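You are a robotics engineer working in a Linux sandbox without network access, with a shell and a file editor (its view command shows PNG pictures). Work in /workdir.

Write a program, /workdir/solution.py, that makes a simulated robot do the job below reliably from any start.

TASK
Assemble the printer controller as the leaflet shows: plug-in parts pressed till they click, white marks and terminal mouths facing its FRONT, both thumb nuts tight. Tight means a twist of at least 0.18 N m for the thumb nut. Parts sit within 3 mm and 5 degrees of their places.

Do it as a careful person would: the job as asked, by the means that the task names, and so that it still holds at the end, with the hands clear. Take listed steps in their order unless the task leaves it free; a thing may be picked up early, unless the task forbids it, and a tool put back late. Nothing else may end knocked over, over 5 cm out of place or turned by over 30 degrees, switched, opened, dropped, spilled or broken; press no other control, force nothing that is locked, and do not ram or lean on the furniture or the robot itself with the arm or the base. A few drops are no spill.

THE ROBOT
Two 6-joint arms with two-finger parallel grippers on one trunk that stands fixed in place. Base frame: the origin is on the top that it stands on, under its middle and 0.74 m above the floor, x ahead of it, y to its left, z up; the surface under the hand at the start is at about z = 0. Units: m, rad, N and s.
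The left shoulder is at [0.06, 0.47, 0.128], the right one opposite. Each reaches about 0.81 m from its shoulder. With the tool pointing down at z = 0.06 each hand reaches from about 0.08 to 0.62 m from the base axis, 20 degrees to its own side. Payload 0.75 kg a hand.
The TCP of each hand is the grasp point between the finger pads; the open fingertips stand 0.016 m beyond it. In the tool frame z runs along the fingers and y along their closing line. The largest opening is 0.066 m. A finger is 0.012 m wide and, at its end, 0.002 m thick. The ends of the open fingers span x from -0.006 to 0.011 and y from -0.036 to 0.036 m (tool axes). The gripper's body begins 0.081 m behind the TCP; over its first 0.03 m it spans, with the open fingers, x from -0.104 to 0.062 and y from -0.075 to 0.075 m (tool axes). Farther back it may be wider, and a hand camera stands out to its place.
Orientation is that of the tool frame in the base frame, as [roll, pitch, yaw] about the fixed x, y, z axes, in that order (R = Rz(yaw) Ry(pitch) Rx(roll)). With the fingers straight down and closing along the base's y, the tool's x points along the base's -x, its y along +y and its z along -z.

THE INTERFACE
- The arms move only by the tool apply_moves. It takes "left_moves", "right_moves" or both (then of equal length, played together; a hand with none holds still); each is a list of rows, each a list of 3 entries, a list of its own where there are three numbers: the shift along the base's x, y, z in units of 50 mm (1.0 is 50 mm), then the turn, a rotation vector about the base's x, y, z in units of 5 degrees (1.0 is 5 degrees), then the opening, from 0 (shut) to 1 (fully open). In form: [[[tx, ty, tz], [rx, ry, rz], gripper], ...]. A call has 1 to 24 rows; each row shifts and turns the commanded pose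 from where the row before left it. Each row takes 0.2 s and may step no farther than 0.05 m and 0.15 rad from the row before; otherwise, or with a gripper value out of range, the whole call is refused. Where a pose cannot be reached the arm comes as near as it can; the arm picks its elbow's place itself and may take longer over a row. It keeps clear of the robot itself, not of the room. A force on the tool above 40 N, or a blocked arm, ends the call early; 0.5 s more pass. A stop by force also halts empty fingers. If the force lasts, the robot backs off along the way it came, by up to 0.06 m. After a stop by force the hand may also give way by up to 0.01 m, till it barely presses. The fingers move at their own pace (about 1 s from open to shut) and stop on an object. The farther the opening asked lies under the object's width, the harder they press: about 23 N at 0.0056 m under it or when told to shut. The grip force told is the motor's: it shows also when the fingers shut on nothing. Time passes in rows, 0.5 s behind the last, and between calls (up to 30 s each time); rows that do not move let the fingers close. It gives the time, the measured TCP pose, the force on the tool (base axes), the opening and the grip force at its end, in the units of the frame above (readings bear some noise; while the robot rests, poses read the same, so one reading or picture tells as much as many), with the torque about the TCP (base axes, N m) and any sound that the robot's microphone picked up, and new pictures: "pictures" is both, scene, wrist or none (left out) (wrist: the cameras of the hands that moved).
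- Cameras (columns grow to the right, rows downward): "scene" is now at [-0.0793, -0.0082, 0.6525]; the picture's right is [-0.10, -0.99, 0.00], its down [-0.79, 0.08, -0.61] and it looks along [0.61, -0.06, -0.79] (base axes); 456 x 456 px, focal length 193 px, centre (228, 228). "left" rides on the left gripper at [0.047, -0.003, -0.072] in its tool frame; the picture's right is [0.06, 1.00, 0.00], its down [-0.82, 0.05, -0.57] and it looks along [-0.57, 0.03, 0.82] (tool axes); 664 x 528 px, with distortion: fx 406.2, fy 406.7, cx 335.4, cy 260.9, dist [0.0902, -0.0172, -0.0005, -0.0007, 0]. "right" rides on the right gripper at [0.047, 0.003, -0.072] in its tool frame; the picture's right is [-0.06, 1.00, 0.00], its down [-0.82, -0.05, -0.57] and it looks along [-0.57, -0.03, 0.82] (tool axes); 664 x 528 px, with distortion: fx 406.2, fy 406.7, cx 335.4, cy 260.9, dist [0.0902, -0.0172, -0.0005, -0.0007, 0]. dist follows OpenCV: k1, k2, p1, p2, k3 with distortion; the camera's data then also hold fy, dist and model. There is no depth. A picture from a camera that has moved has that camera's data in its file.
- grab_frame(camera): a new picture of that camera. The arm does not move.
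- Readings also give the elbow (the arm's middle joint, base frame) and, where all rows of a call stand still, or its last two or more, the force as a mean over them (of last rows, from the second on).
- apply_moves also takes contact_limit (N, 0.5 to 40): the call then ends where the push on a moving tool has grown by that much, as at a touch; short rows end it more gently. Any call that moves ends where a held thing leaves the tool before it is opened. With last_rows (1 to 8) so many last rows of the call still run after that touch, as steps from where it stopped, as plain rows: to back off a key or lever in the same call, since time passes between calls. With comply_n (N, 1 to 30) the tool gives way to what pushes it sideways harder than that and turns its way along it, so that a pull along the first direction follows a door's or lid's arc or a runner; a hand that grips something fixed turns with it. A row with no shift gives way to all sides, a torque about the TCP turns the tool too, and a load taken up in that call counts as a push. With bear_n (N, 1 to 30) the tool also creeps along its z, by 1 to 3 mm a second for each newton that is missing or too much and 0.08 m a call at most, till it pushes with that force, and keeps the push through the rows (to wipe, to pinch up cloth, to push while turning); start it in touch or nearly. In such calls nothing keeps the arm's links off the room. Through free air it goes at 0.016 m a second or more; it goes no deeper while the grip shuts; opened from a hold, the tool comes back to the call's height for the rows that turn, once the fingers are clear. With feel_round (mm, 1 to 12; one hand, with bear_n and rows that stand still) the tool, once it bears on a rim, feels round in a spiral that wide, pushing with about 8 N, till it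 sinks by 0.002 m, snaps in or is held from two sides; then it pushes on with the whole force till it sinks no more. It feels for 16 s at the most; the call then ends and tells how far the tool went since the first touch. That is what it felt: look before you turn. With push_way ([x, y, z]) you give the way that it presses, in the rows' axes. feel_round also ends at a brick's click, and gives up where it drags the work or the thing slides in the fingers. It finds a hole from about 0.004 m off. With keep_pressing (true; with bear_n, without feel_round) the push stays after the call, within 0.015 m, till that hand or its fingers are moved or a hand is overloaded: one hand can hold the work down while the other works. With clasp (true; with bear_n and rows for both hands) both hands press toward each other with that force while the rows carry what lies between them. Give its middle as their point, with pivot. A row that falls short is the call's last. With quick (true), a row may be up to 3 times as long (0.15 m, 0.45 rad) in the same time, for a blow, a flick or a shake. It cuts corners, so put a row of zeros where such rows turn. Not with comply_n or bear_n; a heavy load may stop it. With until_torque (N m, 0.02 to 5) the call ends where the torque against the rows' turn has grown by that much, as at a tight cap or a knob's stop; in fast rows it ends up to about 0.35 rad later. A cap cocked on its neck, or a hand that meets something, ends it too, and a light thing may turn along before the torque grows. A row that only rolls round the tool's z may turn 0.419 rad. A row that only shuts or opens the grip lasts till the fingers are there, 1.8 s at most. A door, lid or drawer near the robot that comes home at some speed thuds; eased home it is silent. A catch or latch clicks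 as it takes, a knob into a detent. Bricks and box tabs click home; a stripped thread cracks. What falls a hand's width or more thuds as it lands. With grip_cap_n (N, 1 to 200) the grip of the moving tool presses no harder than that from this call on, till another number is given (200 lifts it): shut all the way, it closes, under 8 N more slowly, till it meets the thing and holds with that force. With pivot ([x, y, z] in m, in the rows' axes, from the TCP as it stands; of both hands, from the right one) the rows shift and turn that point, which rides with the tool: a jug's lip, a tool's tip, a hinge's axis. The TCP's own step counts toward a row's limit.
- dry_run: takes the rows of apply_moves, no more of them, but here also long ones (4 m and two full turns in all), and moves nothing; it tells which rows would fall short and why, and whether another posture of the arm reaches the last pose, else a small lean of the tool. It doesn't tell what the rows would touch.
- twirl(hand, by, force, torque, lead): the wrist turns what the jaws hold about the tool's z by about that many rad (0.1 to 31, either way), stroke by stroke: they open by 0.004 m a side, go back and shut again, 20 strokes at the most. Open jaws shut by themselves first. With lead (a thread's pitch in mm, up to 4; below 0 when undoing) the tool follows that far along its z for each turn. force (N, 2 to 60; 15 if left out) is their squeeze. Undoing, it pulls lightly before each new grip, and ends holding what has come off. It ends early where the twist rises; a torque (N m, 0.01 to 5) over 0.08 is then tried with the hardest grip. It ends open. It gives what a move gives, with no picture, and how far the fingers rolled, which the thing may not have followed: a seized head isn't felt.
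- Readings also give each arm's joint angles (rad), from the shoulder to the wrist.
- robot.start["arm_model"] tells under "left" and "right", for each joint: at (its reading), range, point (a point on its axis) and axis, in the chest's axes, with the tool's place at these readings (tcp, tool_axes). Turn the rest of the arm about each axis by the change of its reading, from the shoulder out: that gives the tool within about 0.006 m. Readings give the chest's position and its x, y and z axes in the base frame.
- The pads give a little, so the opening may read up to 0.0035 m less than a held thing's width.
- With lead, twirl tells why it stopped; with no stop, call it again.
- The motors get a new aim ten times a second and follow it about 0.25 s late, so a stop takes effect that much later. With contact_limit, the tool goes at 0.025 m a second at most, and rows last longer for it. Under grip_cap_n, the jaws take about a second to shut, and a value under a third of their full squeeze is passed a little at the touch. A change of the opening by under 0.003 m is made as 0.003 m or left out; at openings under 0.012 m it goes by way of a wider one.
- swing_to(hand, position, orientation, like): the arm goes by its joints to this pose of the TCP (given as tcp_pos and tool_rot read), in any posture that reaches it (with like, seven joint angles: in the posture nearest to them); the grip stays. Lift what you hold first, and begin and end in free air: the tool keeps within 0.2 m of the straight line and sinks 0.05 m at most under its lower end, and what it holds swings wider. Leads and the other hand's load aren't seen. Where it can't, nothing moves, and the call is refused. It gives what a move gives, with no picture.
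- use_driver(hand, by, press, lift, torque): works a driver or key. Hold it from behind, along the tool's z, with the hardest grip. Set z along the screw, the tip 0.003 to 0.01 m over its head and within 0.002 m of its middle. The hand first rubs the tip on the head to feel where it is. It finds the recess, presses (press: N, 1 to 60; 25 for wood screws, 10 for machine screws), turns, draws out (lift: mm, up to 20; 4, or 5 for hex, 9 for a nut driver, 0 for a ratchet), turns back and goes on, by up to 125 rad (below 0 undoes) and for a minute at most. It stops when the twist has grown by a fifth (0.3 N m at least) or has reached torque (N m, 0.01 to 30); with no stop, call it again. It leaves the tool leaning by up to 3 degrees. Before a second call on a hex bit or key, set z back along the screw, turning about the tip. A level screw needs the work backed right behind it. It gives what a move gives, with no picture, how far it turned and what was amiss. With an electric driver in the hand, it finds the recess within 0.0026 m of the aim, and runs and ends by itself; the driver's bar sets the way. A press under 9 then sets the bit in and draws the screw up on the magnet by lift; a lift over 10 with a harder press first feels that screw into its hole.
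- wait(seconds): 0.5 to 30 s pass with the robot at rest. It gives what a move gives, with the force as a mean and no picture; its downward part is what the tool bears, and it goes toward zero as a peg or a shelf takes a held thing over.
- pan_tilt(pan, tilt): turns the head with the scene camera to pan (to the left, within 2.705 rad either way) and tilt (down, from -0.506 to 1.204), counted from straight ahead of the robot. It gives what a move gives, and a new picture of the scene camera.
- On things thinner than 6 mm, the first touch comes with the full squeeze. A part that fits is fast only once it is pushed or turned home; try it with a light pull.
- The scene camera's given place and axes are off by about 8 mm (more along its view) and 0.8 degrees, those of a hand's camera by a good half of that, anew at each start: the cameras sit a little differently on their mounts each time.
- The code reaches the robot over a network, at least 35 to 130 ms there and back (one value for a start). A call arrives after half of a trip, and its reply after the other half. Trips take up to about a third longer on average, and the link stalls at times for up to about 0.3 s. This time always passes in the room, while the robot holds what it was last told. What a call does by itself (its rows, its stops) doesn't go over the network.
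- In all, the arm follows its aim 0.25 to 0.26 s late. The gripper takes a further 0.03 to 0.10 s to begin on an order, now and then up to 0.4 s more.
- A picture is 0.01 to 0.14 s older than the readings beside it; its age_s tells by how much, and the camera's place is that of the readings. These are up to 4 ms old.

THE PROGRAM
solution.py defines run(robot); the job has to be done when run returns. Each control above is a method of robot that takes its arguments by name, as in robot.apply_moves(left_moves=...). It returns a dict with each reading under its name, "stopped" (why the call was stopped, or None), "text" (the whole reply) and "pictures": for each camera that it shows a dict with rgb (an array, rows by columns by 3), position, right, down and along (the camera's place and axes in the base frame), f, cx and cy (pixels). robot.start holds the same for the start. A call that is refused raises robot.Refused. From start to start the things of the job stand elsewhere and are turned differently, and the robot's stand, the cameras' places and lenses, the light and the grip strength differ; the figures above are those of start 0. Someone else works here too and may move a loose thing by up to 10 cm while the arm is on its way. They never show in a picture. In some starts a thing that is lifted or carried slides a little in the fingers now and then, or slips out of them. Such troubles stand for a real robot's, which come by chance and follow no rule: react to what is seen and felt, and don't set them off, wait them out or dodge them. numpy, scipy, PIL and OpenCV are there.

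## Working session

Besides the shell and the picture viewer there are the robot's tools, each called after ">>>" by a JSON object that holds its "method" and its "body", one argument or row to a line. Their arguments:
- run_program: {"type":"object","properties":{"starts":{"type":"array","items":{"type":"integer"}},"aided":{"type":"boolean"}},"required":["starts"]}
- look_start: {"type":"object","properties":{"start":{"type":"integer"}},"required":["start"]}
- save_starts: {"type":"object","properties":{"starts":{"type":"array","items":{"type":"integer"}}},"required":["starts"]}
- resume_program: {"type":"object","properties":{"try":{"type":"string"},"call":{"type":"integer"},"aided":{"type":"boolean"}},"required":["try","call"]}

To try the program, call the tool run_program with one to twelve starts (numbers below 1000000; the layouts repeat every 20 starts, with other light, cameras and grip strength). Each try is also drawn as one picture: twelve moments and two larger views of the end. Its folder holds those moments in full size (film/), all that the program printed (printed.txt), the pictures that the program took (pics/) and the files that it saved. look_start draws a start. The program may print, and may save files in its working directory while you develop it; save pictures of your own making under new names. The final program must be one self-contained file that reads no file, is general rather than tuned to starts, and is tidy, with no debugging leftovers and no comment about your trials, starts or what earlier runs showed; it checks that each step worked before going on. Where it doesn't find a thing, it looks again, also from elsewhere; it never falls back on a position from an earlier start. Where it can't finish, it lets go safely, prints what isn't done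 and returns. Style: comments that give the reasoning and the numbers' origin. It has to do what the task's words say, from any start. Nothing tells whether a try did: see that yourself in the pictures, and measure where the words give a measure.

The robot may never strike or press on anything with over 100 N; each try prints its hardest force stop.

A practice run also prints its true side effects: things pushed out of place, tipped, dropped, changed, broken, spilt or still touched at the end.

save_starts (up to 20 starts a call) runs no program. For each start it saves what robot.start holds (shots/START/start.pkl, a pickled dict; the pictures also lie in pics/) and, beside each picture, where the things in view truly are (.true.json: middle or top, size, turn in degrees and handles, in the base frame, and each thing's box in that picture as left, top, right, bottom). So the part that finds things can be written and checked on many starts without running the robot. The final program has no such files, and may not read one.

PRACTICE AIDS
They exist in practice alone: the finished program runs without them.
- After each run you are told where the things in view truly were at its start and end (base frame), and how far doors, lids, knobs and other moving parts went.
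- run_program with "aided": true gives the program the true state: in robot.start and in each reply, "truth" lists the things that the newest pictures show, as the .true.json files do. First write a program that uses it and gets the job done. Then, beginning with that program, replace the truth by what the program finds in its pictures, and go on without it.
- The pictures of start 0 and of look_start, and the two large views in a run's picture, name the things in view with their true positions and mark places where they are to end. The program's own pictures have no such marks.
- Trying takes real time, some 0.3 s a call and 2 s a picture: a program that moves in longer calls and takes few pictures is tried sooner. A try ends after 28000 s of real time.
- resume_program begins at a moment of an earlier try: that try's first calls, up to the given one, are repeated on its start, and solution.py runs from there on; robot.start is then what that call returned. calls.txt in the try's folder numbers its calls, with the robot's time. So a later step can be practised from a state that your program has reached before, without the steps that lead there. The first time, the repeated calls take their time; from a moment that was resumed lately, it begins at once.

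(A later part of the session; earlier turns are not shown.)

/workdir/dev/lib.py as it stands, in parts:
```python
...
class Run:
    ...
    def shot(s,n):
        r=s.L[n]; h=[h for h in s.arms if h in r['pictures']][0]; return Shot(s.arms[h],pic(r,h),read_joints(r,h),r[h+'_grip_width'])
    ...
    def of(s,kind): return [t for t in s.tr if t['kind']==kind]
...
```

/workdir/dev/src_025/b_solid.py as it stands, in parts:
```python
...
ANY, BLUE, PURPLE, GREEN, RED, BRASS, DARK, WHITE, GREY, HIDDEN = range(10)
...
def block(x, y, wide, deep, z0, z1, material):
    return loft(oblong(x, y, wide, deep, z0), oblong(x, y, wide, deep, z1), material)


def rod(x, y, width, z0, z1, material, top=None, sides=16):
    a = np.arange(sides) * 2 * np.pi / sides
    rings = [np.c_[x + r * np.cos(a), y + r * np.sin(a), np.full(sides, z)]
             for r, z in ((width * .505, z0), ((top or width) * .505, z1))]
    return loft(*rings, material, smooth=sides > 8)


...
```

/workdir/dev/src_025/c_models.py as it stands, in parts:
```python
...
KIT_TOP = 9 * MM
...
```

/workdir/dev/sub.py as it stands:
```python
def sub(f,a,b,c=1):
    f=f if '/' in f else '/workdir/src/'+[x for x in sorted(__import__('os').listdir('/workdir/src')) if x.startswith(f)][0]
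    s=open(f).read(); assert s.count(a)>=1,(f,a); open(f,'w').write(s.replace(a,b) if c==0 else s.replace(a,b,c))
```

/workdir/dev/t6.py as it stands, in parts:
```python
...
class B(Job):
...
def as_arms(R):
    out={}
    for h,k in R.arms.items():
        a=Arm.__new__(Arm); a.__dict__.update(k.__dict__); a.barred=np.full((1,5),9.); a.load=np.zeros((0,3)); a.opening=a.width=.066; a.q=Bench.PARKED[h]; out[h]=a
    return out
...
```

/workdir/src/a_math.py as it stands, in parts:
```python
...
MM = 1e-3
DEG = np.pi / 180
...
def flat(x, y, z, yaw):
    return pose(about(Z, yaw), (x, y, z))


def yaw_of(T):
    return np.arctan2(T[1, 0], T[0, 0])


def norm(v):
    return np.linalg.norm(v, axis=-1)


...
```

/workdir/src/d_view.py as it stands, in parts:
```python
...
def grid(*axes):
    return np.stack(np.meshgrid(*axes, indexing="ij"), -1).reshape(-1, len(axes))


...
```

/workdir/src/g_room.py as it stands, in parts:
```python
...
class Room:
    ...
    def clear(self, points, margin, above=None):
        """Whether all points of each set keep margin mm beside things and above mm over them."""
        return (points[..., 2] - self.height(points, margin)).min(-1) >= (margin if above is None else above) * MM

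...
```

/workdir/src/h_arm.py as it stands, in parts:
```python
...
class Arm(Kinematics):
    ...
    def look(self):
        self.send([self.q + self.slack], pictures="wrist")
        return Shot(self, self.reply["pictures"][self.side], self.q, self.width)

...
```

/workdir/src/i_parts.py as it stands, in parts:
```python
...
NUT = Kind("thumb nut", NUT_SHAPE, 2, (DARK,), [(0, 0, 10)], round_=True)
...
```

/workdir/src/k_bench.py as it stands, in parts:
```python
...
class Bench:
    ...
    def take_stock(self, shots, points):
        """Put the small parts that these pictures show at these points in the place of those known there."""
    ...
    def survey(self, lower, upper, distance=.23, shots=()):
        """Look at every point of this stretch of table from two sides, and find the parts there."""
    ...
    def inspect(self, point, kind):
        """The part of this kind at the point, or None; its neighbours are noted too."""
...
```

```bash
cd /workdir; cat src/h_arm.py
```

```text
# ------------------------------------------------------------------- arms

class Trouble(Exception):
    """A step did not work; it may be tried again."""


class Hopeless(Exception):
    """A step did not work in any of the ways tried."""


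def read_pose(reply, side):
    return pose(Rotation.from_euler("xyz", reply[side + "_tool_rot"]).as_matrix(), reply[side + "_tcp_pos"])


def read_joints(reply, side):
    """The joint angles that fit both the angles read (to 0.5 mrad) and the pose read (0.07 mm, 0.8 mrad)."""
    mirror = [-1, 1, 1, -1, 1, -1] if side == "left" else 1
    q, T = np.delete(reply[side + "_joint angles"], 2) * mirror, read_pose(reply, side)
    trust = np.repeat([.5 / .07, .5 / .8], 3)
    J, now = jacobian(side, q) * trust[:, None], fk(side, q)
    return q + np.linalg.solve(J.T @ J + np.eye(6), J.T @ (gap_between(T, now, now[:3, 3]) * trust))


def within_limits(q, spare):
    return ((q > Q_LOW + spare) & (q < Q_HIGH - spare)).all(-1)


class Arm(Kinematics):
    """One arm, moved joint by joint.

    Each joint is a spring with friction: it stays where it is until its command
    leads it by more than its band. So the commands run one band ahead of the
    wanted path, and slack tracks how far each command now leads its joint.
    """
    OPEN = .066
    STIFFNESS = .6      # N for each mm that the command lies below the hand
    LOW = .05           # a travelling hand stays above any small part, seen or not

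    def __init__(self, robot, side):
        super().__init__(side, inv(read_pose(robot.start, side)) @ given_pose(robot.start["pictures"][side]))
        self.robot, self.slack = robot, np.zeros(6)
        self.opening, self.load, self.snaps = self.OPEN, np.zeros((0, 3)), 0
        self.barred = np.full((1, 5), 9.)      # postures that the robot would not go to
        self.note(robot.start)
        # A hand that hangs straight down but for its sag was told to.
        self.aimed = DOWN if norm(rotvec(read_pose(robot.start, side)[:3, :3] @ DOWN.T)) < 2 * DEG else None

    def note(self, reply):
        self.reply, self.q = reply, read_joints(reply, self.side)
        self.width = reply[self.side + "_grip_width"]
        self.snaps += any(line.startswith("heard") and ("snap" in line or "click" in line) for line in reply["text"].splitlines())
        return reply

    @property
    def tool(self):
        return self.tool_at(self.q)

    @property
    def twist(self):
        """The torque against a clockwise roll of the tool, as seen from behind it."""
        return -read_pose(self.reply, self.side)[:3, 2] @ self.reply[self.side + "_ft_torque"]

    def from_barred(self, q):
        return norm(q[..., None, :5] - self.barred).min(-1)

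    def usable(self, q, spare=0.):
        return within_limits(q, spare) & (self.from_barred(q) > .15)

    def skin(self):
        """Points on the hand and on what it holds, in the tool frame."""
        return np.vstack([hand_skin(max(self.width, self.opening)), self.load])

    def reach_out(self, q):
        return norm((fk(self.side, q)[..., :3, 3] - SHOULDER[self.side])[..., :2])

    def against_sag(self, q):
        """The command under which the arm, free of friction, hangs at these angles."""
        return q - np.multiply.outer(self.reach_out(q), [0, .04, 0, 0, 0, 0]) - [0, 0, .009, 0, 0, 0]

    def send(self, aims, rest=0, **options):
        """Command these joint angles, one a row; rest rows stand still after them. Returns why it stopped, if it did.

        Rows are steps from the robot's last command. Its orientation is known
        exactly, as the sum of all rows: a roll about any other axis would wobble.
        """
        orders = self.against_sag(np.vstack([self.q + self.slack, aims]))
        T = fk(self.side, orders[0])
        if self.aimed is not None:
            orders += ik(self.side, pose(self.aimed, T[:3, 3] + HAND * (self.aimed[:, 2] - T[:3, 2]))) - orders[0]
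        poses = [fk(self.side, orders[0])]
        for T in fk(self.side, orders[1:]):
            gap = gap_between(T, poses[-1], poses[-1][:3, 3])
            only_roll = norm(gap[:3]) < 1e-6 and angle(T[:3, 2], poses[-1][:3, 2]) < 1e-6
            parts = int(max(norm(gap[:3]) / .048, norm(gap[3:]) / (.4 if only_roll else .145))) + 1
            poses += list(blend(poses[-1], T, np.arange(1, parts + 1) / parts))
        poses += poses[-1:] * rest
        rows = [[((B[:3, 3] - A[:3, 3]) / .05).tolist(), (rotvec(B[:3, :3] @ A[:3, :3].T) / (5 * DEG)).tolist(),
                 float(self.opening / self.OPEN)] for A, B in zip(poses, poses[1:])]
        for call in np.array_split(np.arange(len(rows)), (len(rows) - 1) // 24 + 1):
            reply = self.note(self.robot.apply_moves(**{self.side + "_moves": [rows[k] for k in call]}, **options))
            trace("send", side=self.side, aim=aims[-1], q=self.q, reply=reply["text"], stopped=reply["stopped"])  #dev
            if reply["stopped"] or "out of reach" in reply["text"]:
                # The robot now commands the pose that it has got to.
                self.aimed, self.slack = None, self.q - self.against_sag(self.q)
                return reply["stopped"] or "out of reach"
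        self.aimed, self.slack = poses[-1][:3, :3], aims[-1] - self.q
        return None

    @property
    def band(self):
        """As measured with slow ramps; the shoulder's grows with the load on it."""
        return np.array([1.8, 20 * self.reach_out(self.q), 4.5, 1.2, 1.5, 2.5]) * .9e-3

    def follow(self, path, rest=1):
        """Go along a path of joint angles through free air."""
        aims, lead, before, last = [], self.slack, self.q, self.q
        for q in path:
            # Full lead is given to a joint that is to move by more than its jitter.
            moving = ramp(abs(q - last), .0004, .0016)
            lead = lead + moving * (np.sign(q - last) * self.band - lead)
            last = np.where(moving > 0, q, last)
            aims.append(q + lead)
        stop = self.send(aims, rest)
        if stop == "out of reach":
            self.barred = np.vstack([self.barred, path[min(norm(path - self.q).argmin() + 1, len(path) - 1)][:5]])
        if stop:
            raise Trouble(f"the {self.side} arm was stopped: {stop}")
        # A joint that has just slid lies at the edge of its band, whatever was reckoned.
        slid = abs(self.q - before)
        self.slack += (lead - self.slack) * (.5 * ramp(slid, .001, .003) + .3 * ramp(slid, .01, .05))
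        self.slack = np.clip(self.slack, -self.band, self.band)

    def line_to(self, T, pace=.012):
        """Joint angles along the straight way to a tool pose, pace m to a row and slowing at the end."""
        gap = gap_between(T, self.tool, self.tool[:3, 3])
        rows = int(max(norm(gap[:3]) / pace, norm(gap[3:]) / (8 * pace)) * 1.3) + 1
        return self.joints_for(blend(self.tool, T, np.sin(np.arange(1, rows + 1) / rows * np.pi / 2)))

    def slide_to(self, T, pace=.012, rest=1):
        self.follow(self.line_to(T, pace), rest)

    def settle(self, T, point=.012 * Z, side=.8 * MM, up=1.2 * MM, tries=8):
        """Correct the joints until a point of the tool is where T has it, within so much sideways and up or down."""
        trust = .003 / np.array([.1 * MM, .1 * MM, .4 * MM, .005, .005, .005])
        owed = np.zeros(6)      # asked of the joints, but not done
        for _ in range(tries):
            gap = gap_between(T, self.tool, app(self.tool, point))
            trace("settle", miss=gap, t=self.reply["clock"])  #dev
            if norm(gap[:2]) < side and abs(gap[2]) < up and norm(gap[3:]) < DEG:
                return
            J = jacobian(self.side, self.q + self.errors[:6], point)
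            # Friction accounts for 8 mm at most. Beyond that the hand leans on something, and must ease off.
            if norm(J[:3] @ owed) > .008:
                trace("blocked", owed=J[:3] @ owed, gap=gap)  #dev
                self.slack = self.slack + owed
                return self.push(0)
            J = J * trust[:, None]
            goal = self.q + .6 * np.linalg.solve(J.T @ J + np.eye(6), J.T @ (gap * trust))
            self.follow(goal[None])
            owed += goal - self.q

    def bear(self, force, rows=5, to=None, **options):
        """Press straight down with this force, if need be while moving to another tool pose."""
        step = 0 if to is None else self.joints_for(to) - self.q
        self.send([self.q + self.slack + step] * rows, bear_n=force, push_way=[0, 0, -1], **options)
        self.slack = self.lead_down(force)

    def ease(self):
        """End a hard press. Friction now holds the hand down, so the commands hardly lead it."""
        self.bear(2)
        self.slack *= .4

    def lead_down(self, force):
        """By how much the commands lead the joints when the hand presses down with this force."""
        down = self.joints_for(shifted(self.tool, -MM * Z)) - self.q
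        return np.clip(down / .0005, -1, 1) * self.band + down * force / self.STIFFNESS

    def push(self, force):
        """Press down lightly, or with no force cease to; unlike with bear, the command stays known."""
        self.send([self.q + (force > 0) * self.lead_down(force)], 1)

    def roll(self, by, pace=.35, **options):
        """Turn the last joint alone, pace rad to a row; whether that was stopped."""
        turns = np.linspace(0, by, int(abs(by) / pace) + 2)[1:]
        return self.send(self.q + self.slack + turns[:, None] * np.eye(6)[5], 1, **options)

    def withdraw(self, room):
        """Rise till the hand, were it open, and its load have room all round."""
        tools = shifted(self.tool, np.arange(0, .12, .008)[:, None] * Z)
        tools = tools[:1 + np.cumprod(within_limits(self.joints_for(tools[1:]), -.25)).sum()]
        points = app(tools, np.vstack([hand_skin(self.OPEN), self.skin()]))
        enough = room.clear(points, 8, 10) & (points[..., 2].min(1) > self.LOW)
        if not enough[0] and len(tools) > 1:
            self.slide_to(tools[enough.argmax() or -1], .008)

    def set_opening(self, opening):
        self.opening = min(opening, self.OPEN)
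        self.send([self.q + self.slack])

    def look(self):
        self.send([self.q + self.slack], pictures="wrist")
        return Shot(self, self.reply["pictures"][self.side], self.q, self.width)

    def route(self, room, goal, margin):
        """A clear path to these joint angles: the straight one, else arched over things, else bent at random."""
        skin, rng = self.skin(), np.random.default_rng(0)
        ends = self.tool_at(np.array([self.q, goal]))
        low, high = (pick([self.q, goal, limit], 0) for pick, limit in ((np.min, Q_LOW), (np.max, Q_HIGH)))
        arch = np.array([0, -1, 0, 0, 1, 0])
        detours = [size * arch for size in (0, .08, .16, .25, .4)] + [
            size * (rng.normal(size=6) * [.6, .5, .7, .3, .5, 1] + .5 * arch) for size in np.linspace(.2, 1, 150)]

        def path(detour, count):
            t = np.linspace(0, 1, count + 1)[1:, None]
            t = np.clip(t - np.sin(2 * np.pi * t) / (4 * np.pi), 0, 1)      # gentle start and stop
            across = np.clip((t - .5) * (1 + .4 * detour.any()) + .5, 0, 1)
            return np.clip(self.q + across * (goal - self.q) + np.minimum(1, 2.5 * np.sin(np.pi * t)) * detour, low, high)

        for detour in detours:
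            way = np.vstack([ends[:1], self.tool_at(path(detour, 24))])
            turn = norm(rotvec(way[1:, :3, :3] @ inv(way[:-1])[:, :3, :3])).sum()
            rows = int(max(norm(np.diff(way[:, :3, 3], axis=0)).sum() / .03, turn / .11)) + 3
            if self.from_barred(path(detour, 3 * rows)).min() < min(.15, .95 * self.from_barred(self.q)):
                continue
            tools = self.tool_at(path(detour, 3 * rows))
            # Close to either end the hand may be as near to things as it is there.
            points, away = app(tools, skin), norm(tools[:, None, :3, 3] - ends[:, :3, 3])
            floor = np.minimum(self.LOW, (app(ends, skin)[..., 2].min(1) + away / 2 - .002).min(1))
            allowed = np.clip(2 ** np.floor(np.log2(away.min(1) / MM / 2 + 1)), 1, margin).astype(int)
            if (points[..., 2].min(1) > floor).all() and all(
                    room.clear(points[allowed == m], m, m - .7).all() for m in np.unique(allowed)[::-1].tolist()):
                return path(detour, rows)
        return self.route(room, goal, margin // 2) if margin > 4 else None

    def travel(self, room, goal, margin=16):
        """Go to these joint angles; where the robot balks at a posture on the way, by another route."""
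        for left in (2, 1, 0):
            path, known = self.route(room, goal, margin), len(self.barred)
            if path is None:
                raise Trouble(f"no clear way for the {self.side} arm")
            try:
                return self.follow(path)
            except Trouble:
                trace("balked", q=self.q, goal=goal, text=self.reply["text"])  #dev
                if len(self.barred) == known or not left or not self.usable(goal, -.1):
                    raise

    def look_from(self, room, postures, margin):
        """Pictures from these postures, the nearest first; those that cannot be got to are left out."""
        postures, shots = list(postures), []
        while postures:
            try:
                self.travel(room, postures.pop(self.effort(np.array(postures)).argmin()), margin)
                shots.append(self.look())
            except Trouble as trouble:
                print(f"a look is left out: {trouble}")
        return shots

    def viewpoints(self, room, targets, distance, margin=16, seed=0):
        """Reachable, clear joint angles that show each target beyond the fingertips, and their cameras."""
        rng, n = np.random.default_rng(seed), len(targets)
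        R = (about(Z, rng.uniform(-np.pi, np.pi, n)) @ about(X, rng.uniform(-20, 20, n) * DEG)
             @ about(Y, rng.uniform(-15, 35, n) * DEG) @ DOWN)
        ahead = app(self.mount, np.multiply.outer(distance, unit(np.array([0, -.25, 1]))))
        q = self.joints_for(pose(R, targets - (R @ ahead[..., None])[..., 0]))
        q = q[self.usable(q, .05)]
        points = app(self.tool_at(q), hand_skin(self.OPEN)[::3])
        q = q[room.clear(points, margin, 1.5 * margin) & (points[..., 2].min(1) > self.LOW)]
        return q, self.camera_at(q)

    def effort(self, q):
        return abs((q - self.q) * [1.5, 1.5, 1, .7, .7, .5]).max(-1)
```

```bash
cd /workdir/dev; cat sub.py; cat > u5.py <<'E'
"offline first survey: u5.py runs"
from t6 import *
import lib
rej=[]
def tr_(kind,**kw):
    if kind=='rejected': rej.append(kw)
lib.trace=tr_
for run in sys.argv[1:]:
    R=Run(run); b=B(as_arms(R),dict(R.places),[],R.leaflet); b.glances=0; st=R.of('stock')[0]; rej.clear()
    f=[t for t in R.of('found') if t['n']<st['n']]
    if f: b.places['chassis']=flat(*f[-1]['T'][:2,3],KIT_TOP,yaw_of(f[-1]['T']))
    ns=[m for m in R.pics if m<=st['n']]; c=R.of('calibrated')[0]['n']
    cal=[m for m in ns if m<=c and 'right' in R.L[m]['pictures']]; rest=ns[len(ns)-(st['shots']-len(cal)):]
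    shots=[R.shot(m) for m in cal+rest]; t0=time.time()
    b.take_stock(shots,grid(*(np.arange(a,c,.003) for a,c in zip(*b.USUAL)),[0]))
    names=[p.kind.name[:4] for p in b.parts]
    print(run,len(b.parts),'%.0fs'%(time.time()-t0),{n:names.count(n) for n in dict.fromkeys(names)},[((p.middle/MM).round().tolist(),int(p.tilt/DEG),round(p.worth,2),round(p.agreed,2),round(p.lead,2)) for p in b.parts if p.kind is NUT])
    print('    rej',' '.join('%s(%.0f,%.0f)%.2f'%(t['part'] and t['part'][0][:4],*t['point'][:2]/MM,t['part'][2] if t['part'] else 0) for t in rej),flush=True)
E
cat > /tmp/e.py <<'E'
from sub import sub
sub('i_parts','''    """How strongly the pictures agree on a patch of these materials round each point."""''','''    """How strongly the pictures agree on a patch of these materials round each point.

    A part's patch ends close by, so what its wider surroundings have of them counts against it.
    """''')
sub('i_parts','''            strength = cv2.blur(patch, (size, size))[v, u]
''','''            near, wide = (cv2.blur(patch, (k * size, k * size))[v, u] for k in (1, 5))
            strength = np.maximum(near - 2 * np.maximum(wide - .2, 0), 0)
''')
sub('g_room','''# The head's pole and the arms' feet and first links, with the room that the robot insists on round them.
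ROBOT = [rod(0, 0, 140, 0, 700, DARK)] + [rod(60, y, 203, 0, 190, DARK) for y in (-470, 470)]''','''# The head's pole, the arms' feet and first links with the room that the robot insists on round them, and their mounts.
ROBOT = [rod(0, 0, 140, 0, 700, DARK)] + [piece for y in (-470, 470) for piece in (
    rod(60, y, 203, 0, 190, DARK), block(-70, y, 200, 140, 0, 60, DARK))]''')
E
PYTHONPATH=. python /tmp/e.py; (python u5.py 028_start10 028_start8 028_start2 028_start16 028_start18 > /tmp/o1.txt & python u5.py 027_start1 028_start5 028_start6 028_start12 028_start13 028_start17 > /tmp/o2.txt; wait); cat /tmp/o1.txt /tmp/o2.txt
```

```text
def sub(f,a,b,c=1):
    f=f if '/' in f else '/workdir/src/'+[x for x in sorted(__import__('os').listdir('/workdir/src')) if x.startswith(f)][0]
    s=open(f).read(); assert s.count(a)>=1,(f,a); open(f,'w').write(s.replace(a,b) if c==0 else s.replace(a,b,c))
028_start10 16 26s {'term': 4, 'red ': 1, 'moto': 5, 'blue': 1, 'netw': 1, 'thum': 2, 'pill': 2} [([439.0, -270.0, 17.0], 0, np.float64(0.21), np.float64(0.61), np.float64(0.13)), ([439.0, -322.0, 17.0], 0, np.float64(0.21), np.float64(0.68), np.float64(0.32))]
    rej term(331,169)0.45 term(329,157)0.46 term(302,166)0.16 term(335,184)0.46 term(261,159)0.18 thum(276,154)0.08 thum(292,152)0.08 thum(261,150)0.12 thum(249,154)0.11 thum(247,146)0.15 pill(554,-195)0.17 pill(203,-49)0.61 pill(570,-195)0.14 pill(542,-195)0.22 pill(579,-194)0.15
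028_start8 16 28s {'term': 4, 'red ': 1, 'moto': 5, 'blue': 1, 'netw': 1, 'thum': 2, 'pill': 2} [([425.0, -198.0, 17.0], 0, np.float64(0.59), np.float64(0.73), np.float64(0.2)), ([440.0, -271.0, 17.0], 0, np.float64(0.37), np.float64(0.76), np.float64(0.43))]
    rej term(289,197)0.26 term(232,197)0.28 term(247,197)0.34 term(273,197)0.23 term(258,197)0.25 thum(102,-370)0.16 thum(20,-369)0.14 thum(287,195)0.09 thum(272,195)0.06 thum(260,195)0.07 pill(-56,99)0.13 pill(-45,100)0.09 pill(69,-68)0.00 pill(67,-82)0.00 pill(-34,98)0.14
028_start2 16 27s {'term': 4, 'red ': 1, 'moto': 5, 'blue': 1, 'netw': 1, 'thum': 2, 'pill': 2} [([446.0, -312.0, 17.0], 0, np.float64(0.63), np.float64(0.74), np.float64(0.42)), ([447.0, -252.0, 17.0], 0, np.float64(0.5), np.float64(0.77), np.float64(0.22))]
    rej term(318,176)0.18 term(342,178)0.29 term(330,175)0.19 term(304,173)0.20 term(349,192)0.19 thum(-58,80)0.36 thum(-57,92)0.34 thum(107,-373)0.19 thum(162,-429)0.20 thum(-56,102)0.40 pill(-57,142)0.35 pill(-56,128)0.26 pill(-58,158)0.31 pill(-47,133)0.30 pill(-58,170)0.30
028_start16 15 28s {'term': 4, 'red ': 1, 'moto': 5, 'blue': 1, 'netw': 1, 'thum': 1, 'pill': 2} [([435.0, -266.0, 17.0], 0, np.float64(0.59), np.float64(0.66), np.float64(0.3))]
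    rej term(328,163)0.34 term(301,159)0.11 term(335,178)0.33 term(322,172)0.35 term(315,161)0.30 thum(436,-388)0.60 thum(425,-386)0.55 thum(11,-369)0.12 thum(0,-377)0.12 thum(450,-390)0.63 pill(556,-224)0.11 pill(-59,94)0.32 pill(573,-227)0.10 pill(201,-50)0.58 pill(541,-226)0.17
028_start18 16 28s {'term': 4, 'red ': 1, 'moto': 5, 'blue': 1, 'netw': 1, 'thum': 2, 'pill': 2} [([465.0, -371.0, 13.0], 52, np.float64(0.69), np.float64(0.74), np.float64(0.38)), ([445.0, -259.0, 16.0], 0, np.float64(0.53), np.float64(0.69), np.float64(0.22))]
    rej term(296,160)0.15 term(266,155)0.26 term(328,169)0.27 term(305,168)0.12 term(326,157)0.22 thum(108,-372)0.17 thum(121,-381)0.16 thum(267,151)0.10 thum(286,153)0.09 thum(94,-366)0.16 pill(557,-215)0.24 pill(573,-215)0.23 pill(544,-215)0.21 pill(207,-50)0.57 pill(537,-221)0.26
027_start1 16 26s {'term': 4, 'red ': 1, 'moto': 5, 'blue': 1, 'netw': 1, 'thum': 2, 'pill': 2} [([423.0, -264.0, 16.0], 0, np.float64(1.02), np.float64(0.81), np.float64(0.25)), ([442.0, -329.0, 16.0], 0, np.float64(0.7), np.float64(0.8), np.float64(0.3))]
    rej term(291,152)0.22 term(306,154)0.29 term(276,152)0.34 term(339,172)0.36 term(263,153)0.20 thum(-57,-124)0.33 thum(-46,-120)0.28 thum(284,148)0.13 thum(-58,-137)0.21 thum(423,148)0.13 pill(-57,154)0.33 pill(564,-206)0.20 pill(577,-206)0.23 pill(-57,139)0.09 pill(-57,88)0.08
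028_start5 16 29s {'term': 4, 'red ': 1, 'moto': 5, 'blue': 1, 'netw': 1, 'thum': 2, 'pill': 2} [([441.0, -265.0, 17.0], 0, np.float64(0.73), np.float64(0.78), np.float64(0.17)), ([441.0, -325.0, 17.0], 0, np.float64(0.61), np.float64(0.75), np.float64(0.17))]
    rej term(308,167)0.27 term(299,159)0.15 term(319,158)0.27 term(329,167)0.29 term(253,157)0.19 thum(22,-368)0.16 thum(102,-369)0.24 thum(35,-365)0.19 thum(269,153)0.07 thum(9,-375)0.17 pill(508,195)0.14 pill(517,195)0.09 pill(397,178)0.09 pill(-56,188)0.11 pill(397,165)0.20
028_start6 16 28s {'term': 4, 'red ': 1, 'moto': 5, 'blue': 1, 'netw': 1, 'thum': 2, 'pill': 2} [([454.0, -242.0, 16.0], 0, np.float64(0.86), np.float64(0.73), np.float64(0.27)), ([441.0, -320.0, 16.0], 0, np.float64(0.81), np.float64(0.76), np.float64(0.23))]
    rej term(329,167)0.25 term(298,167)0.15 term(333,181)0.25 term(313,168)0.17 term(321,157)0.15 netw(473,-100)0.25 thum(100,-370)0.18 thum(22,-369)0.12 thum(161,-424)0.15 thum(34,-366)0.14 thum(112,-373)0.24 pill(469,194)0.10 pill(471,183)0.31 pill(482,194)0.29 None(459,185)0.00 pill(-58,156)0.27
028_start12 16 29s {'term': 4, 'red ': 1, 'moto': 5, 'blue': 1, 'netw': 1, 'thum': 2, 'pill': 2} [([400.0, -318.0, 16.0], 0, np.float64(0.75), np.float64(0.76), np.float64(0.25)), ([399.0, -258.0, 16.0], 0, np.float64(0.62), np.float64(0.69), np.float64(0.23))]
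    rej term(255,167)0.14 term(236,161)0.14 term(225,155)0.24 term(280,171)0.12 term(255,154)0.14 thum(114,-372)0.14 thum(166,-421)0.12 thum(156,-407)0.12 thum(129,-381)0.08 thum(172,-435)0.12 pill(514,-185)0.22 pill(505,-192)0.13 pill(568,-185)0.25 pill(532,-186)0.23 pill(503,-181)0.05
028_start13 16 27s {'term': 4, 'red ': 1, 'moto': 5, 'blue': 1, 'netw': 1, 'thum': 2, 'pill': 2} [([391.0, -262.0, 17.0], 0, np.float64(0.77), np.float64(0.78), np.float64(0.3)), ([391.0, -322.0, 17.0], 0, np.float64(0.65), np.float64(0.76), np.float64(0.25))]
    rej term(252,164)0.20 term(275,166)0.19 term(199,194)0.35 term(265,161)0.16 term(238,160)0.14 thum(161,-429)0.19 thum(105,-371)0.30 thum(165,-439)0.18 thum(225,154)0.10 thum(208,151)0.11 pill(515,-238)0.30 pill(543,-239)0.36 pill(529,-239)0.30 pill(567,-238)0.14 pill(555,-238)0.22
028_start17 16 26s {'term': 4, 'red ': 1, 'moto': 5, 'blue': 1, 'netw': 1, 'thum': 2, 'pill': 2} [([435.0, -326.0, 17.0], 0, np.float64(0.44), np.float64(0.74), np.float64(0.24)), ([435.0, -266.0, 16.0], 0, np.float64(0.53), np.float64(0.78), np.float64(0.2))]
    rej term(249,159)0.34 term(261,157)0.28 term(275,157)0.20 term(294,161)0.15 term(320,170)0.20 thum(11,-373)0.16 thum(261,152)0.12 thum(293,151)0.12 thum(246,152)0.14 thum(278,152)0.14 pill(-57,102)0.11 pill(558,-213)0.22 pill(575,-213)0.22 pill(-57,117)0.21 pill(-57,167)0.34
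```

```bash
cd /workdir; cat src/j_grasps.py
```

```text
# ----------------------------------------------------------------- grasps
TIP = np.array([3.5, 0, 16]) * MM       # the middle of the fingers' ends, in the tool frame
# A nut is turned about the tool's z, but the pads hold it best about their middle.
NUT_AXIS = 1.3 * MM * X


class Grasps:
    """The ways to hold a kind of part: tool poses in its frame, with width and cost.

    The fingers close along one of its axes and come from any side. A grasp
    counts if the pads get a fair patch of flat face, and nothing that stands
    out farther is within 1.5 mm of their outline.
    """

    def __init__(self, kind):
        tools, widths, areas = [], [], []
        offsets = grid([-2.5, 0, 2.5], [0], [-1, 1.5, 4, 7]) * MM
        if kind is NUT:
            offsets[:, 0] = offsets[:, 0] * .2 + TIP[0] - NUT_AXIS[0]
        approaches = DOWN @ about(Y, np.arange(48) * 7.5 * DEG)
        if not kind.round:
            approaches = np.vstack([other @ approaches @ half for other in rot([0 * X, X * np.pi / 2, Z * np.pi / 2])
                                    for half in about(Z, [0, np.pi])])
        for grip in kind.grips:
            cloud = skin(kind.pieces, 1)
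            cloud = cloud[norm(cloud - grip) < .035] - grip
            for R in approaches:
                x, y, z = np.moveaxis(np.float32(cloud @ R)[None] - np.float32(offsets - TIP)[:, None], -1, 0) / MM
                out = np.maximum(z - 16, np.maximum(-1.6 - .366 * (16 - z) - x, x - 8.5 - .172 * (16 - z)))
                lo, hi = np.where(out < 1.5, y, 99).min(1), np.where(out < 1.5, y, -99).max(1)
                area = np.minimum(*(np.sum((out < -.7) & (abs(y - end[:, None]) < .5), 1) for end in (lo, hi)))
                for k in np.flatnonzero((area >= 10) & (hi - lo < 50)):
                    tools.append(pose(R, grip + R @ (offsets[k] - TIP + (lo[k] + hi[k]) / 2 * MM * Y)))
                    widths.append((hi[k] - lo[k]) * MM)
                    areas.append(area[k])
        self.tools, self.widths, self.areas = np.array(tools), np.array(widths), np.array(areas)
        self.costs = 8 / np.sqrt(np.minimum(self.areas, 130)) - .7


@functools.cache
def grasps_of(kind):
    return Grasps(kind)


def hand_cost(room, tools, widths):
    """The cost of the hand's lean and of its nearness to things, with the fingers this far apart."""
    lean = angle(tools[:, :3, 2], -Z)
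    cost = np.where(lean < 56 * DEG, (lean / (45 * DEG)) ** 2, np.inf)
    for batch in np.array_split(np.flatnonzero(np.isfinite(cost)), len(tools) // 200 + 1):
        T = np.float32(tools[batch])
        palm = app(T, np.float32(PALM_SKIN))
        free = room.clear(palm, 8, 6) & room.clear(palm - .04 * T[:, None, :3, 2], 8, 6)
        cost[batch] += np.where(free, .4 * ~room.clear(palm, 16, 12), np.inf)
        batch, T = batch[free], T[free]
        half = np.float32(widths[batch, None] / 2) * T[:, :3, 1]
        points = np.hstack([app(T, np.float32(FINGER_SKIN * [1, side, 1])) + side * half[:, None] for side in (-1, 1)])
        cost[batch] += np.where(room.clear(points, 1, .3), .3 * ~room.clear(points, 2, 1.8) + .3 * ~room.clear(points, 4, .3), np.inf)
    return cost


def reach_cost(arm, tools):
    """The cost of nearness to the joints' limits, at these poses and some way above them."""
    q = arm.joints_for(np.stack([tools, shifted(tools, .03 * Z)]))
    return np.where(arm.usable(q, -.1).all(0), .5 * ~within_limits(q, 0).all(0) + .3 * ~within_limits(q, .2).all(0), np.inf)


GAPS = (3.5 * MM, 2 * MM)       # between each finger and the part, before it is gripped
RELEASE_GAP = 1.8 * MM
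# A push down on leaning fingers bends the soft wrist, and so jams the part.
PRESSING_LEAN = 17 * DEG


def option_costs(arms, room, kind, poses, gaps, which=slice(None)):
    """For each arm and grasp: the least cost of the hand at one of these poses of the part, that pose and the gap."""
    grasps = grasps_of(kind)
    tools = poses[:, None] @ grasps.tools[which]
    widths = np.broadcast_to(grasps.widths[which], tools.shape[:2])
    cost = np.full((len(gaps), len(poses), len(arms), tools.shape[1]), np.inf)
    steep = np.nonzero(tools[..., 2, 2] < -.55)
    if len(steep[0]):
        reach = np.array([reach_cost(arm, tools[steep]) for arm in arms]).T
        near = np.isfinite(reach).any(1)
        i, j = steep[0][near], steep[1][near]
        for k, gap in enumerate(gaps):
            cost[k, i, :, j] = reach[near] + (hand_cost(room, tools[i, j], widths[i, j] + 2 * gap) + .7 * k)[:, None]
    return cost


class Move:
    """One arm takes the part, seen as lying at start, by a grasp and brings it to end.

    held is the part's pose in the tool frame: at first as planned, then as seen.
    """
    # Between the pads a part can only slide, or turn about the closing line.
    SLIDES = grid(np.arange(-5, 5.1, .5), [0], np.arange(-6, 6.1, .5)) * MM
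    TURNS = np.array([0, -6, 6, -12, 12, -18, 18, -26, 26]) * DEG

    def __init__(self, cost, arm, kind, g, start, gap, end, final):
        grasps = grasps_of(kind)
        self.cost, self.arm, self.kind, self.start, self.gap, self.end, self.final = cost, arm, kind, start, gap, end, final
        self.grasp, self.width, self.held = grasps.tools[g], grasps.widths[g], inv(grasps.tools[g])
        self.docked = False     # whether it is in its seat or on its stud, and so must not be carried off
        self.felt = self.marks = None

    @property
    def fits_fingers(self):
        """The pads give, so the opening reads about 1 mm under the part's width."""
        return abs(self.arm.width + MM - self.width) < 2.5 * MM

    @property
    def foot(self):
        """Where the middle of the part's lower end is to go."""
        ends = app(self.end, [[0, 0, 0], [0, 0, 2 * self.kind.middle[2]]])
        return ends[ends[:, 2].argmin()]

    @property
    def offset(self):
        """How far it now is from there."""
        return app(self.arm.tool @ self.held @ inv(self.end), self.foot) - self.foot

    def in_tool_frame(self, shot):
        view = copy.copy(shot)
        view.T = self.arm.mount
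        return view, view.creases()

    def memorise(self, shot):
        """Note the part's edges as they show when the fingers have just shut on it."""
        view, creases = self.in_tool_frame(shot)
        self.felt, M = self.held, inv(view.T) @ self.held
        px = np.argwhere(view.cover(self.kind.pieces, M, 2) & (abs(creases) > .85))[:, ::-1]
        px = px[::len(px) // 300 + 1]
        depth, face = self.kind.solid.cast(M, view.rays(px))
        depth = np.where(face < 0, app(M, self.kind.middle)[2], depth)
        self.marks = app(inv(M), view.rays(px) * depth[:, None]), view.at(creases, px)

    def compare(self, shot):
        """Update held if the part has moved in the fingers since then; whether it is recognised.

        The model's edges alone fit false poses too well in so close a view. They count
        for less than the noted ones, and any movement has to pay for itself.
        """
        (view, creases), solid = self.in_tool_frame(shot), self.kind.solid

        def support(M, points, edges, by=0):
            px = view.project(app(M, points) + (self.SLIDES @ view.T[:3, :3])[:, None]) + by
            return np.maximum((view.at(creases, px) * np.conj(edges)).real, 0) / (len(edges) + 10)

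        turned, scores = [nudge(self.felt, np.r_[0, 0, 0, turn * Y], TIP - .004 * Z) for turn in self.TURNS], []
        for M in inv(view.T) @ np.array(turned):
            i, normal, _ = solid.edges(view, M)
            i, normal = i[::len(i) // 200 + 1], normal[::len(i) // 200 + 1]
            drawn = np.max([support(M, solid.points[i], (normal @ [1, 1j]) ** 2, by * normal) for by in (-1, 0, 1)], 0)
            scores.append(.3 * drawn.sum(1) + .7 * support(M, *self.marks).sum(1))
        worth = np.array(scores) - .012 * norm(self.SLIDES) / MM - .004 * abs(self.TURNS)[:, None] / DEG
        turn, slide = np.unravel_index(worth.argmax(), worth.shape)
        if turn or norm(self.SLIDES[slide]) > 1.2 * MM:
            self.felt = shifted(turned[turn], self.SLIDES[slide])
        sag = .04 if solid.radius > .05 else .01
        fit = Fit(solid, [view], self.felt, (5, 3, 2), (.0007, .0005, .0007, .01, sag, .01), TIP)
        change = gap_between(fit.T, self.held, TIP)
        trace("held", T=fit.T, T0=self.held, agreed=fit.agreed, count=fit.count, width=self.arm.width, near=scores[turn][slide], slide=self.SLIDES[slide], turn=self.TURNS[turn])  #dev
        if scores[turn][slide] < .2 and fit.agreed < .55:
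            return False
        if norm(change[:3]) > .4 * MM or norm(change[3:]) > 1.5 * DEG:
            self.held = fit.T
        return True


def plan_move(arms, room, part, seat, spots, doubt):
    """The first move of the cheapest way from where the part lies to its seat, or None.

    Where no one grasp suits both ends, or only an awkward one, the part is first
    set down at one of the spots: turned, stood up or within the other arm's reach.
    doubt is added at random to the costs, so that a second try differs from the first.
    """
    kind, grasps = part.kind, grasps_of(part.kind)
    starts, seats = part.T @ kind.turns, seat @ kind.turns
    taking = option_costs(arms, room, kind, starts, GAPS)
    seating = 1.5 * option_costs(arms, room, kind, seats, [RELEASE_GAP])[0]
    lean = angle((seat @ grasps.tools)[:, :3, 2], -Z)
    if kind is NUT:
        seating[..., lean > DEG] = np.inf
    elif kind in PLUGS:     # a leaning hand has to let go and take it again to press it
        seating += 1.5 * (lean > PRESSING_LEAN)
    rng = np.random.default_rng(int(doubt * 100))
    take = taking.min((0, 1)) + grasps.costs + doubt * rng.random(len(grasps.costs))
    give = seating.min(0) + .5 * grasps.costs

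    def move(cost, a, g, end, final):
        gap, start = np.unravel_index(taking[:, :, a, g].argmin(), taking.shape[:2])
        return Move(cost, arms[a], kind, g, starts[start], GAPS[gap], end, final)

    a, g = np.unravel_index((take + give).argmin(), take.shape)
    best = move(take[a, g] + give[a, g], a, g, seats[seating[:, a, g].argmin()], True)
    setting_down, bare = 2., Room([])
    if best.cost < setting_down + take.min() + give.min() or kind.solid.radius > .05 or not len(spots):
        return best if np.isfinite(best.cost) else None
    places = np.array([flat(*spot, yaw) for spot in spots for yaw in np.arange(12) * 30 * DEG])

    def via(T, before, gap):
        """Costs by place, arm and grasp, for the few grasps that suit both the bare floor and the other end."""
        some = np.flatnonzero(np.isfinite(before).any(0) & ((T @ grasps.tools)[:, 2, 2] < -.55))
        rough = before[:, some] + hand_cost(bare, T @ grasps.tools[some], grasps.widths[some])
        some = some[np.unique(np.argsort(rough)[:, :20])]
        return some, before[:, some] + option_costs(arms, room, kind, places @ T, [gap], some)[0]

    # The second move goes to the seat, or else stands the part up for a third one.
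    second = give + .5 * grasps.costs
    for rest, tipping in kind.rests:
        for release, awry in kind.releases(rest, tipping) if rest[2, 2] > .99 else ():
            standing = hand_cost(bare, release @ grasps.tools, grasps.widths + 2 * GAPS[0])
            second = np.minimum(second, standing + awry + grasps.costs + setting_down + 1)
    for rest, tipping in kind.rests:
        if tipping < 14 * DEG and not kind.round:
            continue
        # Where even that would not do, each step toward upright counts as progress.
        onward = np.min([via(rest @ same, second, GAPS[0])[1].min((1, 2), initial=14 + 5 * Part(kind, rest).tilt)
                         for same in kind.alike], 0) + doubt * rng.random(len(places))
        for release, awry in kind.releases(rest, tipping):
            some, cost = via(release, take, GAPS[0])
            if len(some):
                cost += onward[:, None, None] + setting_down + awry + (tipping < 14 * DEG)     # it may roll
                k, a, g = np.unravel_index(cost.argmin(), cost.shape)
                if cost[k, a, g] < best.cost:
                    best = move(cost[k, a, g], a, some[g], places[k] @ release, False)
    return best if np.isfinite(best.cost) else None
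```

```bash
cd /workdir/dev; cat > /tmp/e.py <<'E'
from sub import sub
sub('g_room','block(-70, y, 200, 140, 0, 60, DARK)','block(-70, y, 200, 140, 0, 100, DARK)')
sub('i_parts','''    """The parts near these points, and the places that look like one but fit none.
''','''    """The parts near these points, and hints: the colour, place and best fit of what looks like one but is not sure.
''')
sub('i_parts','failed < 5:','failed < 7:')
sub('i_parts','hints.append((colour, point))','hints.append((colour, point, part.agreed if part else 0))')
sub('k_bench','''        """Look for a kind of part ever farther afield, pausing after each look."""
        x, y = self.places["chassis"][:2, 3]
''','''        """The looks to take for a kind of part, ever farther afield; after each survey its likeliest new hints."""
        (x, y), tried = self.places["chassis"][:2, 3], [np.ones(3)]
''')
sub('k_bench','''                yield self.survey(*stretch)
            for colour, point in [hint for hint in self.hints if hint[0] in kind.colours][:6]:
                yield self.inspect(point, kind)
''','''                yield functools.partial(self.survey, *stretch)
            hints = sorted((hint for hint in self.hints if hint[0] in kind.colours), key=lambda hint: -hint[2])
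            for k, (_, point, agreed) in enumerate(hints[:6]):
                if norm(np.array(tried) - point).min() > .02 and (agreed > .4 or stretch and k < 2):
                    tried.append(point)
                    yield functools.partial(self.inspect, point, kind)
''')
sub('m_job','''            elif next(searches, False) is False:
                break
        raise''','''            elif look := next(searches, None):
                try:
                    look()
                except Trouble as trouble:
                    print(f"a look is left out: {trouble}")
            else:
                break
        raise''')
E
PYTHONPATH=. python /tmp/e.py; python --version; cat t11.py; python tv.py 028_start12 | tail -25 | cut -c1-260
```

```text
Python 3.13.15
from t6 import *
R,b=bench('025_start10',10); seat=SEATS[10]; kind=seat.kind
b.places['kit']=flat(.335,0,.009,-np.pi/2)
for rest,tip in kind.rests:
    if abs(rest[2,1])>.9:
      for yaw in (131,-49):
        for d in (0,):
          T=flat(.151,-.384,0,0)@pose(about(Z,(yaw+d)*DEG-yaw_of(rest)))@rest
          print(rest[2,:3].round(),yaw+d,T[:3,2].round(1),chain_of(b,Part(kind,T),seat),flush=True)
978 stock 3 term 154,-388,7 t92 w0.92 a0.64 l0.3
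978 trouble there is no way to take the terminal block
996 stock 6 term 154,-388,6 t90 w0.90 a0.69 l0.3
1004 stock 3 term 154,-388,6 t90 w1.16 a0.78 l0.3
1004 trouble there is no way to take the terminal block
1022 stock 5 term 154,-388,7 t90 w0.96 a0.76 l0.4
1029 stock 3 term 154,-388,7 t90 w0.98 a0.60 l0.3
1029 trouble there is no way to take the terminal block
1051 stock 6 term 154,-388,6 t90 w1.01 a0.74 l0.3
1058 stock 3 term 154,-388,6 t90 w1.15 a0.79 l0.5
1058 trouble there is no way to take the terminal block
1078 stock 6 term 154,-388,7 t90 w1.04 a0.79 l0.4
1081 balked [ 0.61 -0.17  2.37  0.04  1.48  0.78] [ 0.03 -0.11  2.41  0.29  1.52 -0.08] right hand out of reach, approached as far as the arm can: row 3 (row 3: the arm would meet the robot's body; short by 0.004 m and 0.052 rad)
1086 stock 3 term 154,-388,6 t90 w1.13 a0.79 l0.4
1086 trouble there is no way to take the terminal block
1107 stock 6 term 154,-388,7 t90 w1.18 a0.79 l0.5
1113 stock 3 term 154,-388,6 t90 w1.08 a0.72 l0.4
1113 trouble there is no way to take the terminal block
1133 stock 6 term 154,-388,7 t90 w1.01 a0.71 l0.3
1139 stock 3 term 154,-388,6 t92 w1.05 a0.77 l0.4
1139 trouble there is no way to take the terminal block
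1159 stock 6 term 154,-388,7 t90 w1.00 a0.71 l0.3
1165 stock 3 term 154,-388,6 t90 w1.04 a0.68 l0.3
1165 trouble there is no way to take the terminal block
1166 trouble CAPPED
```

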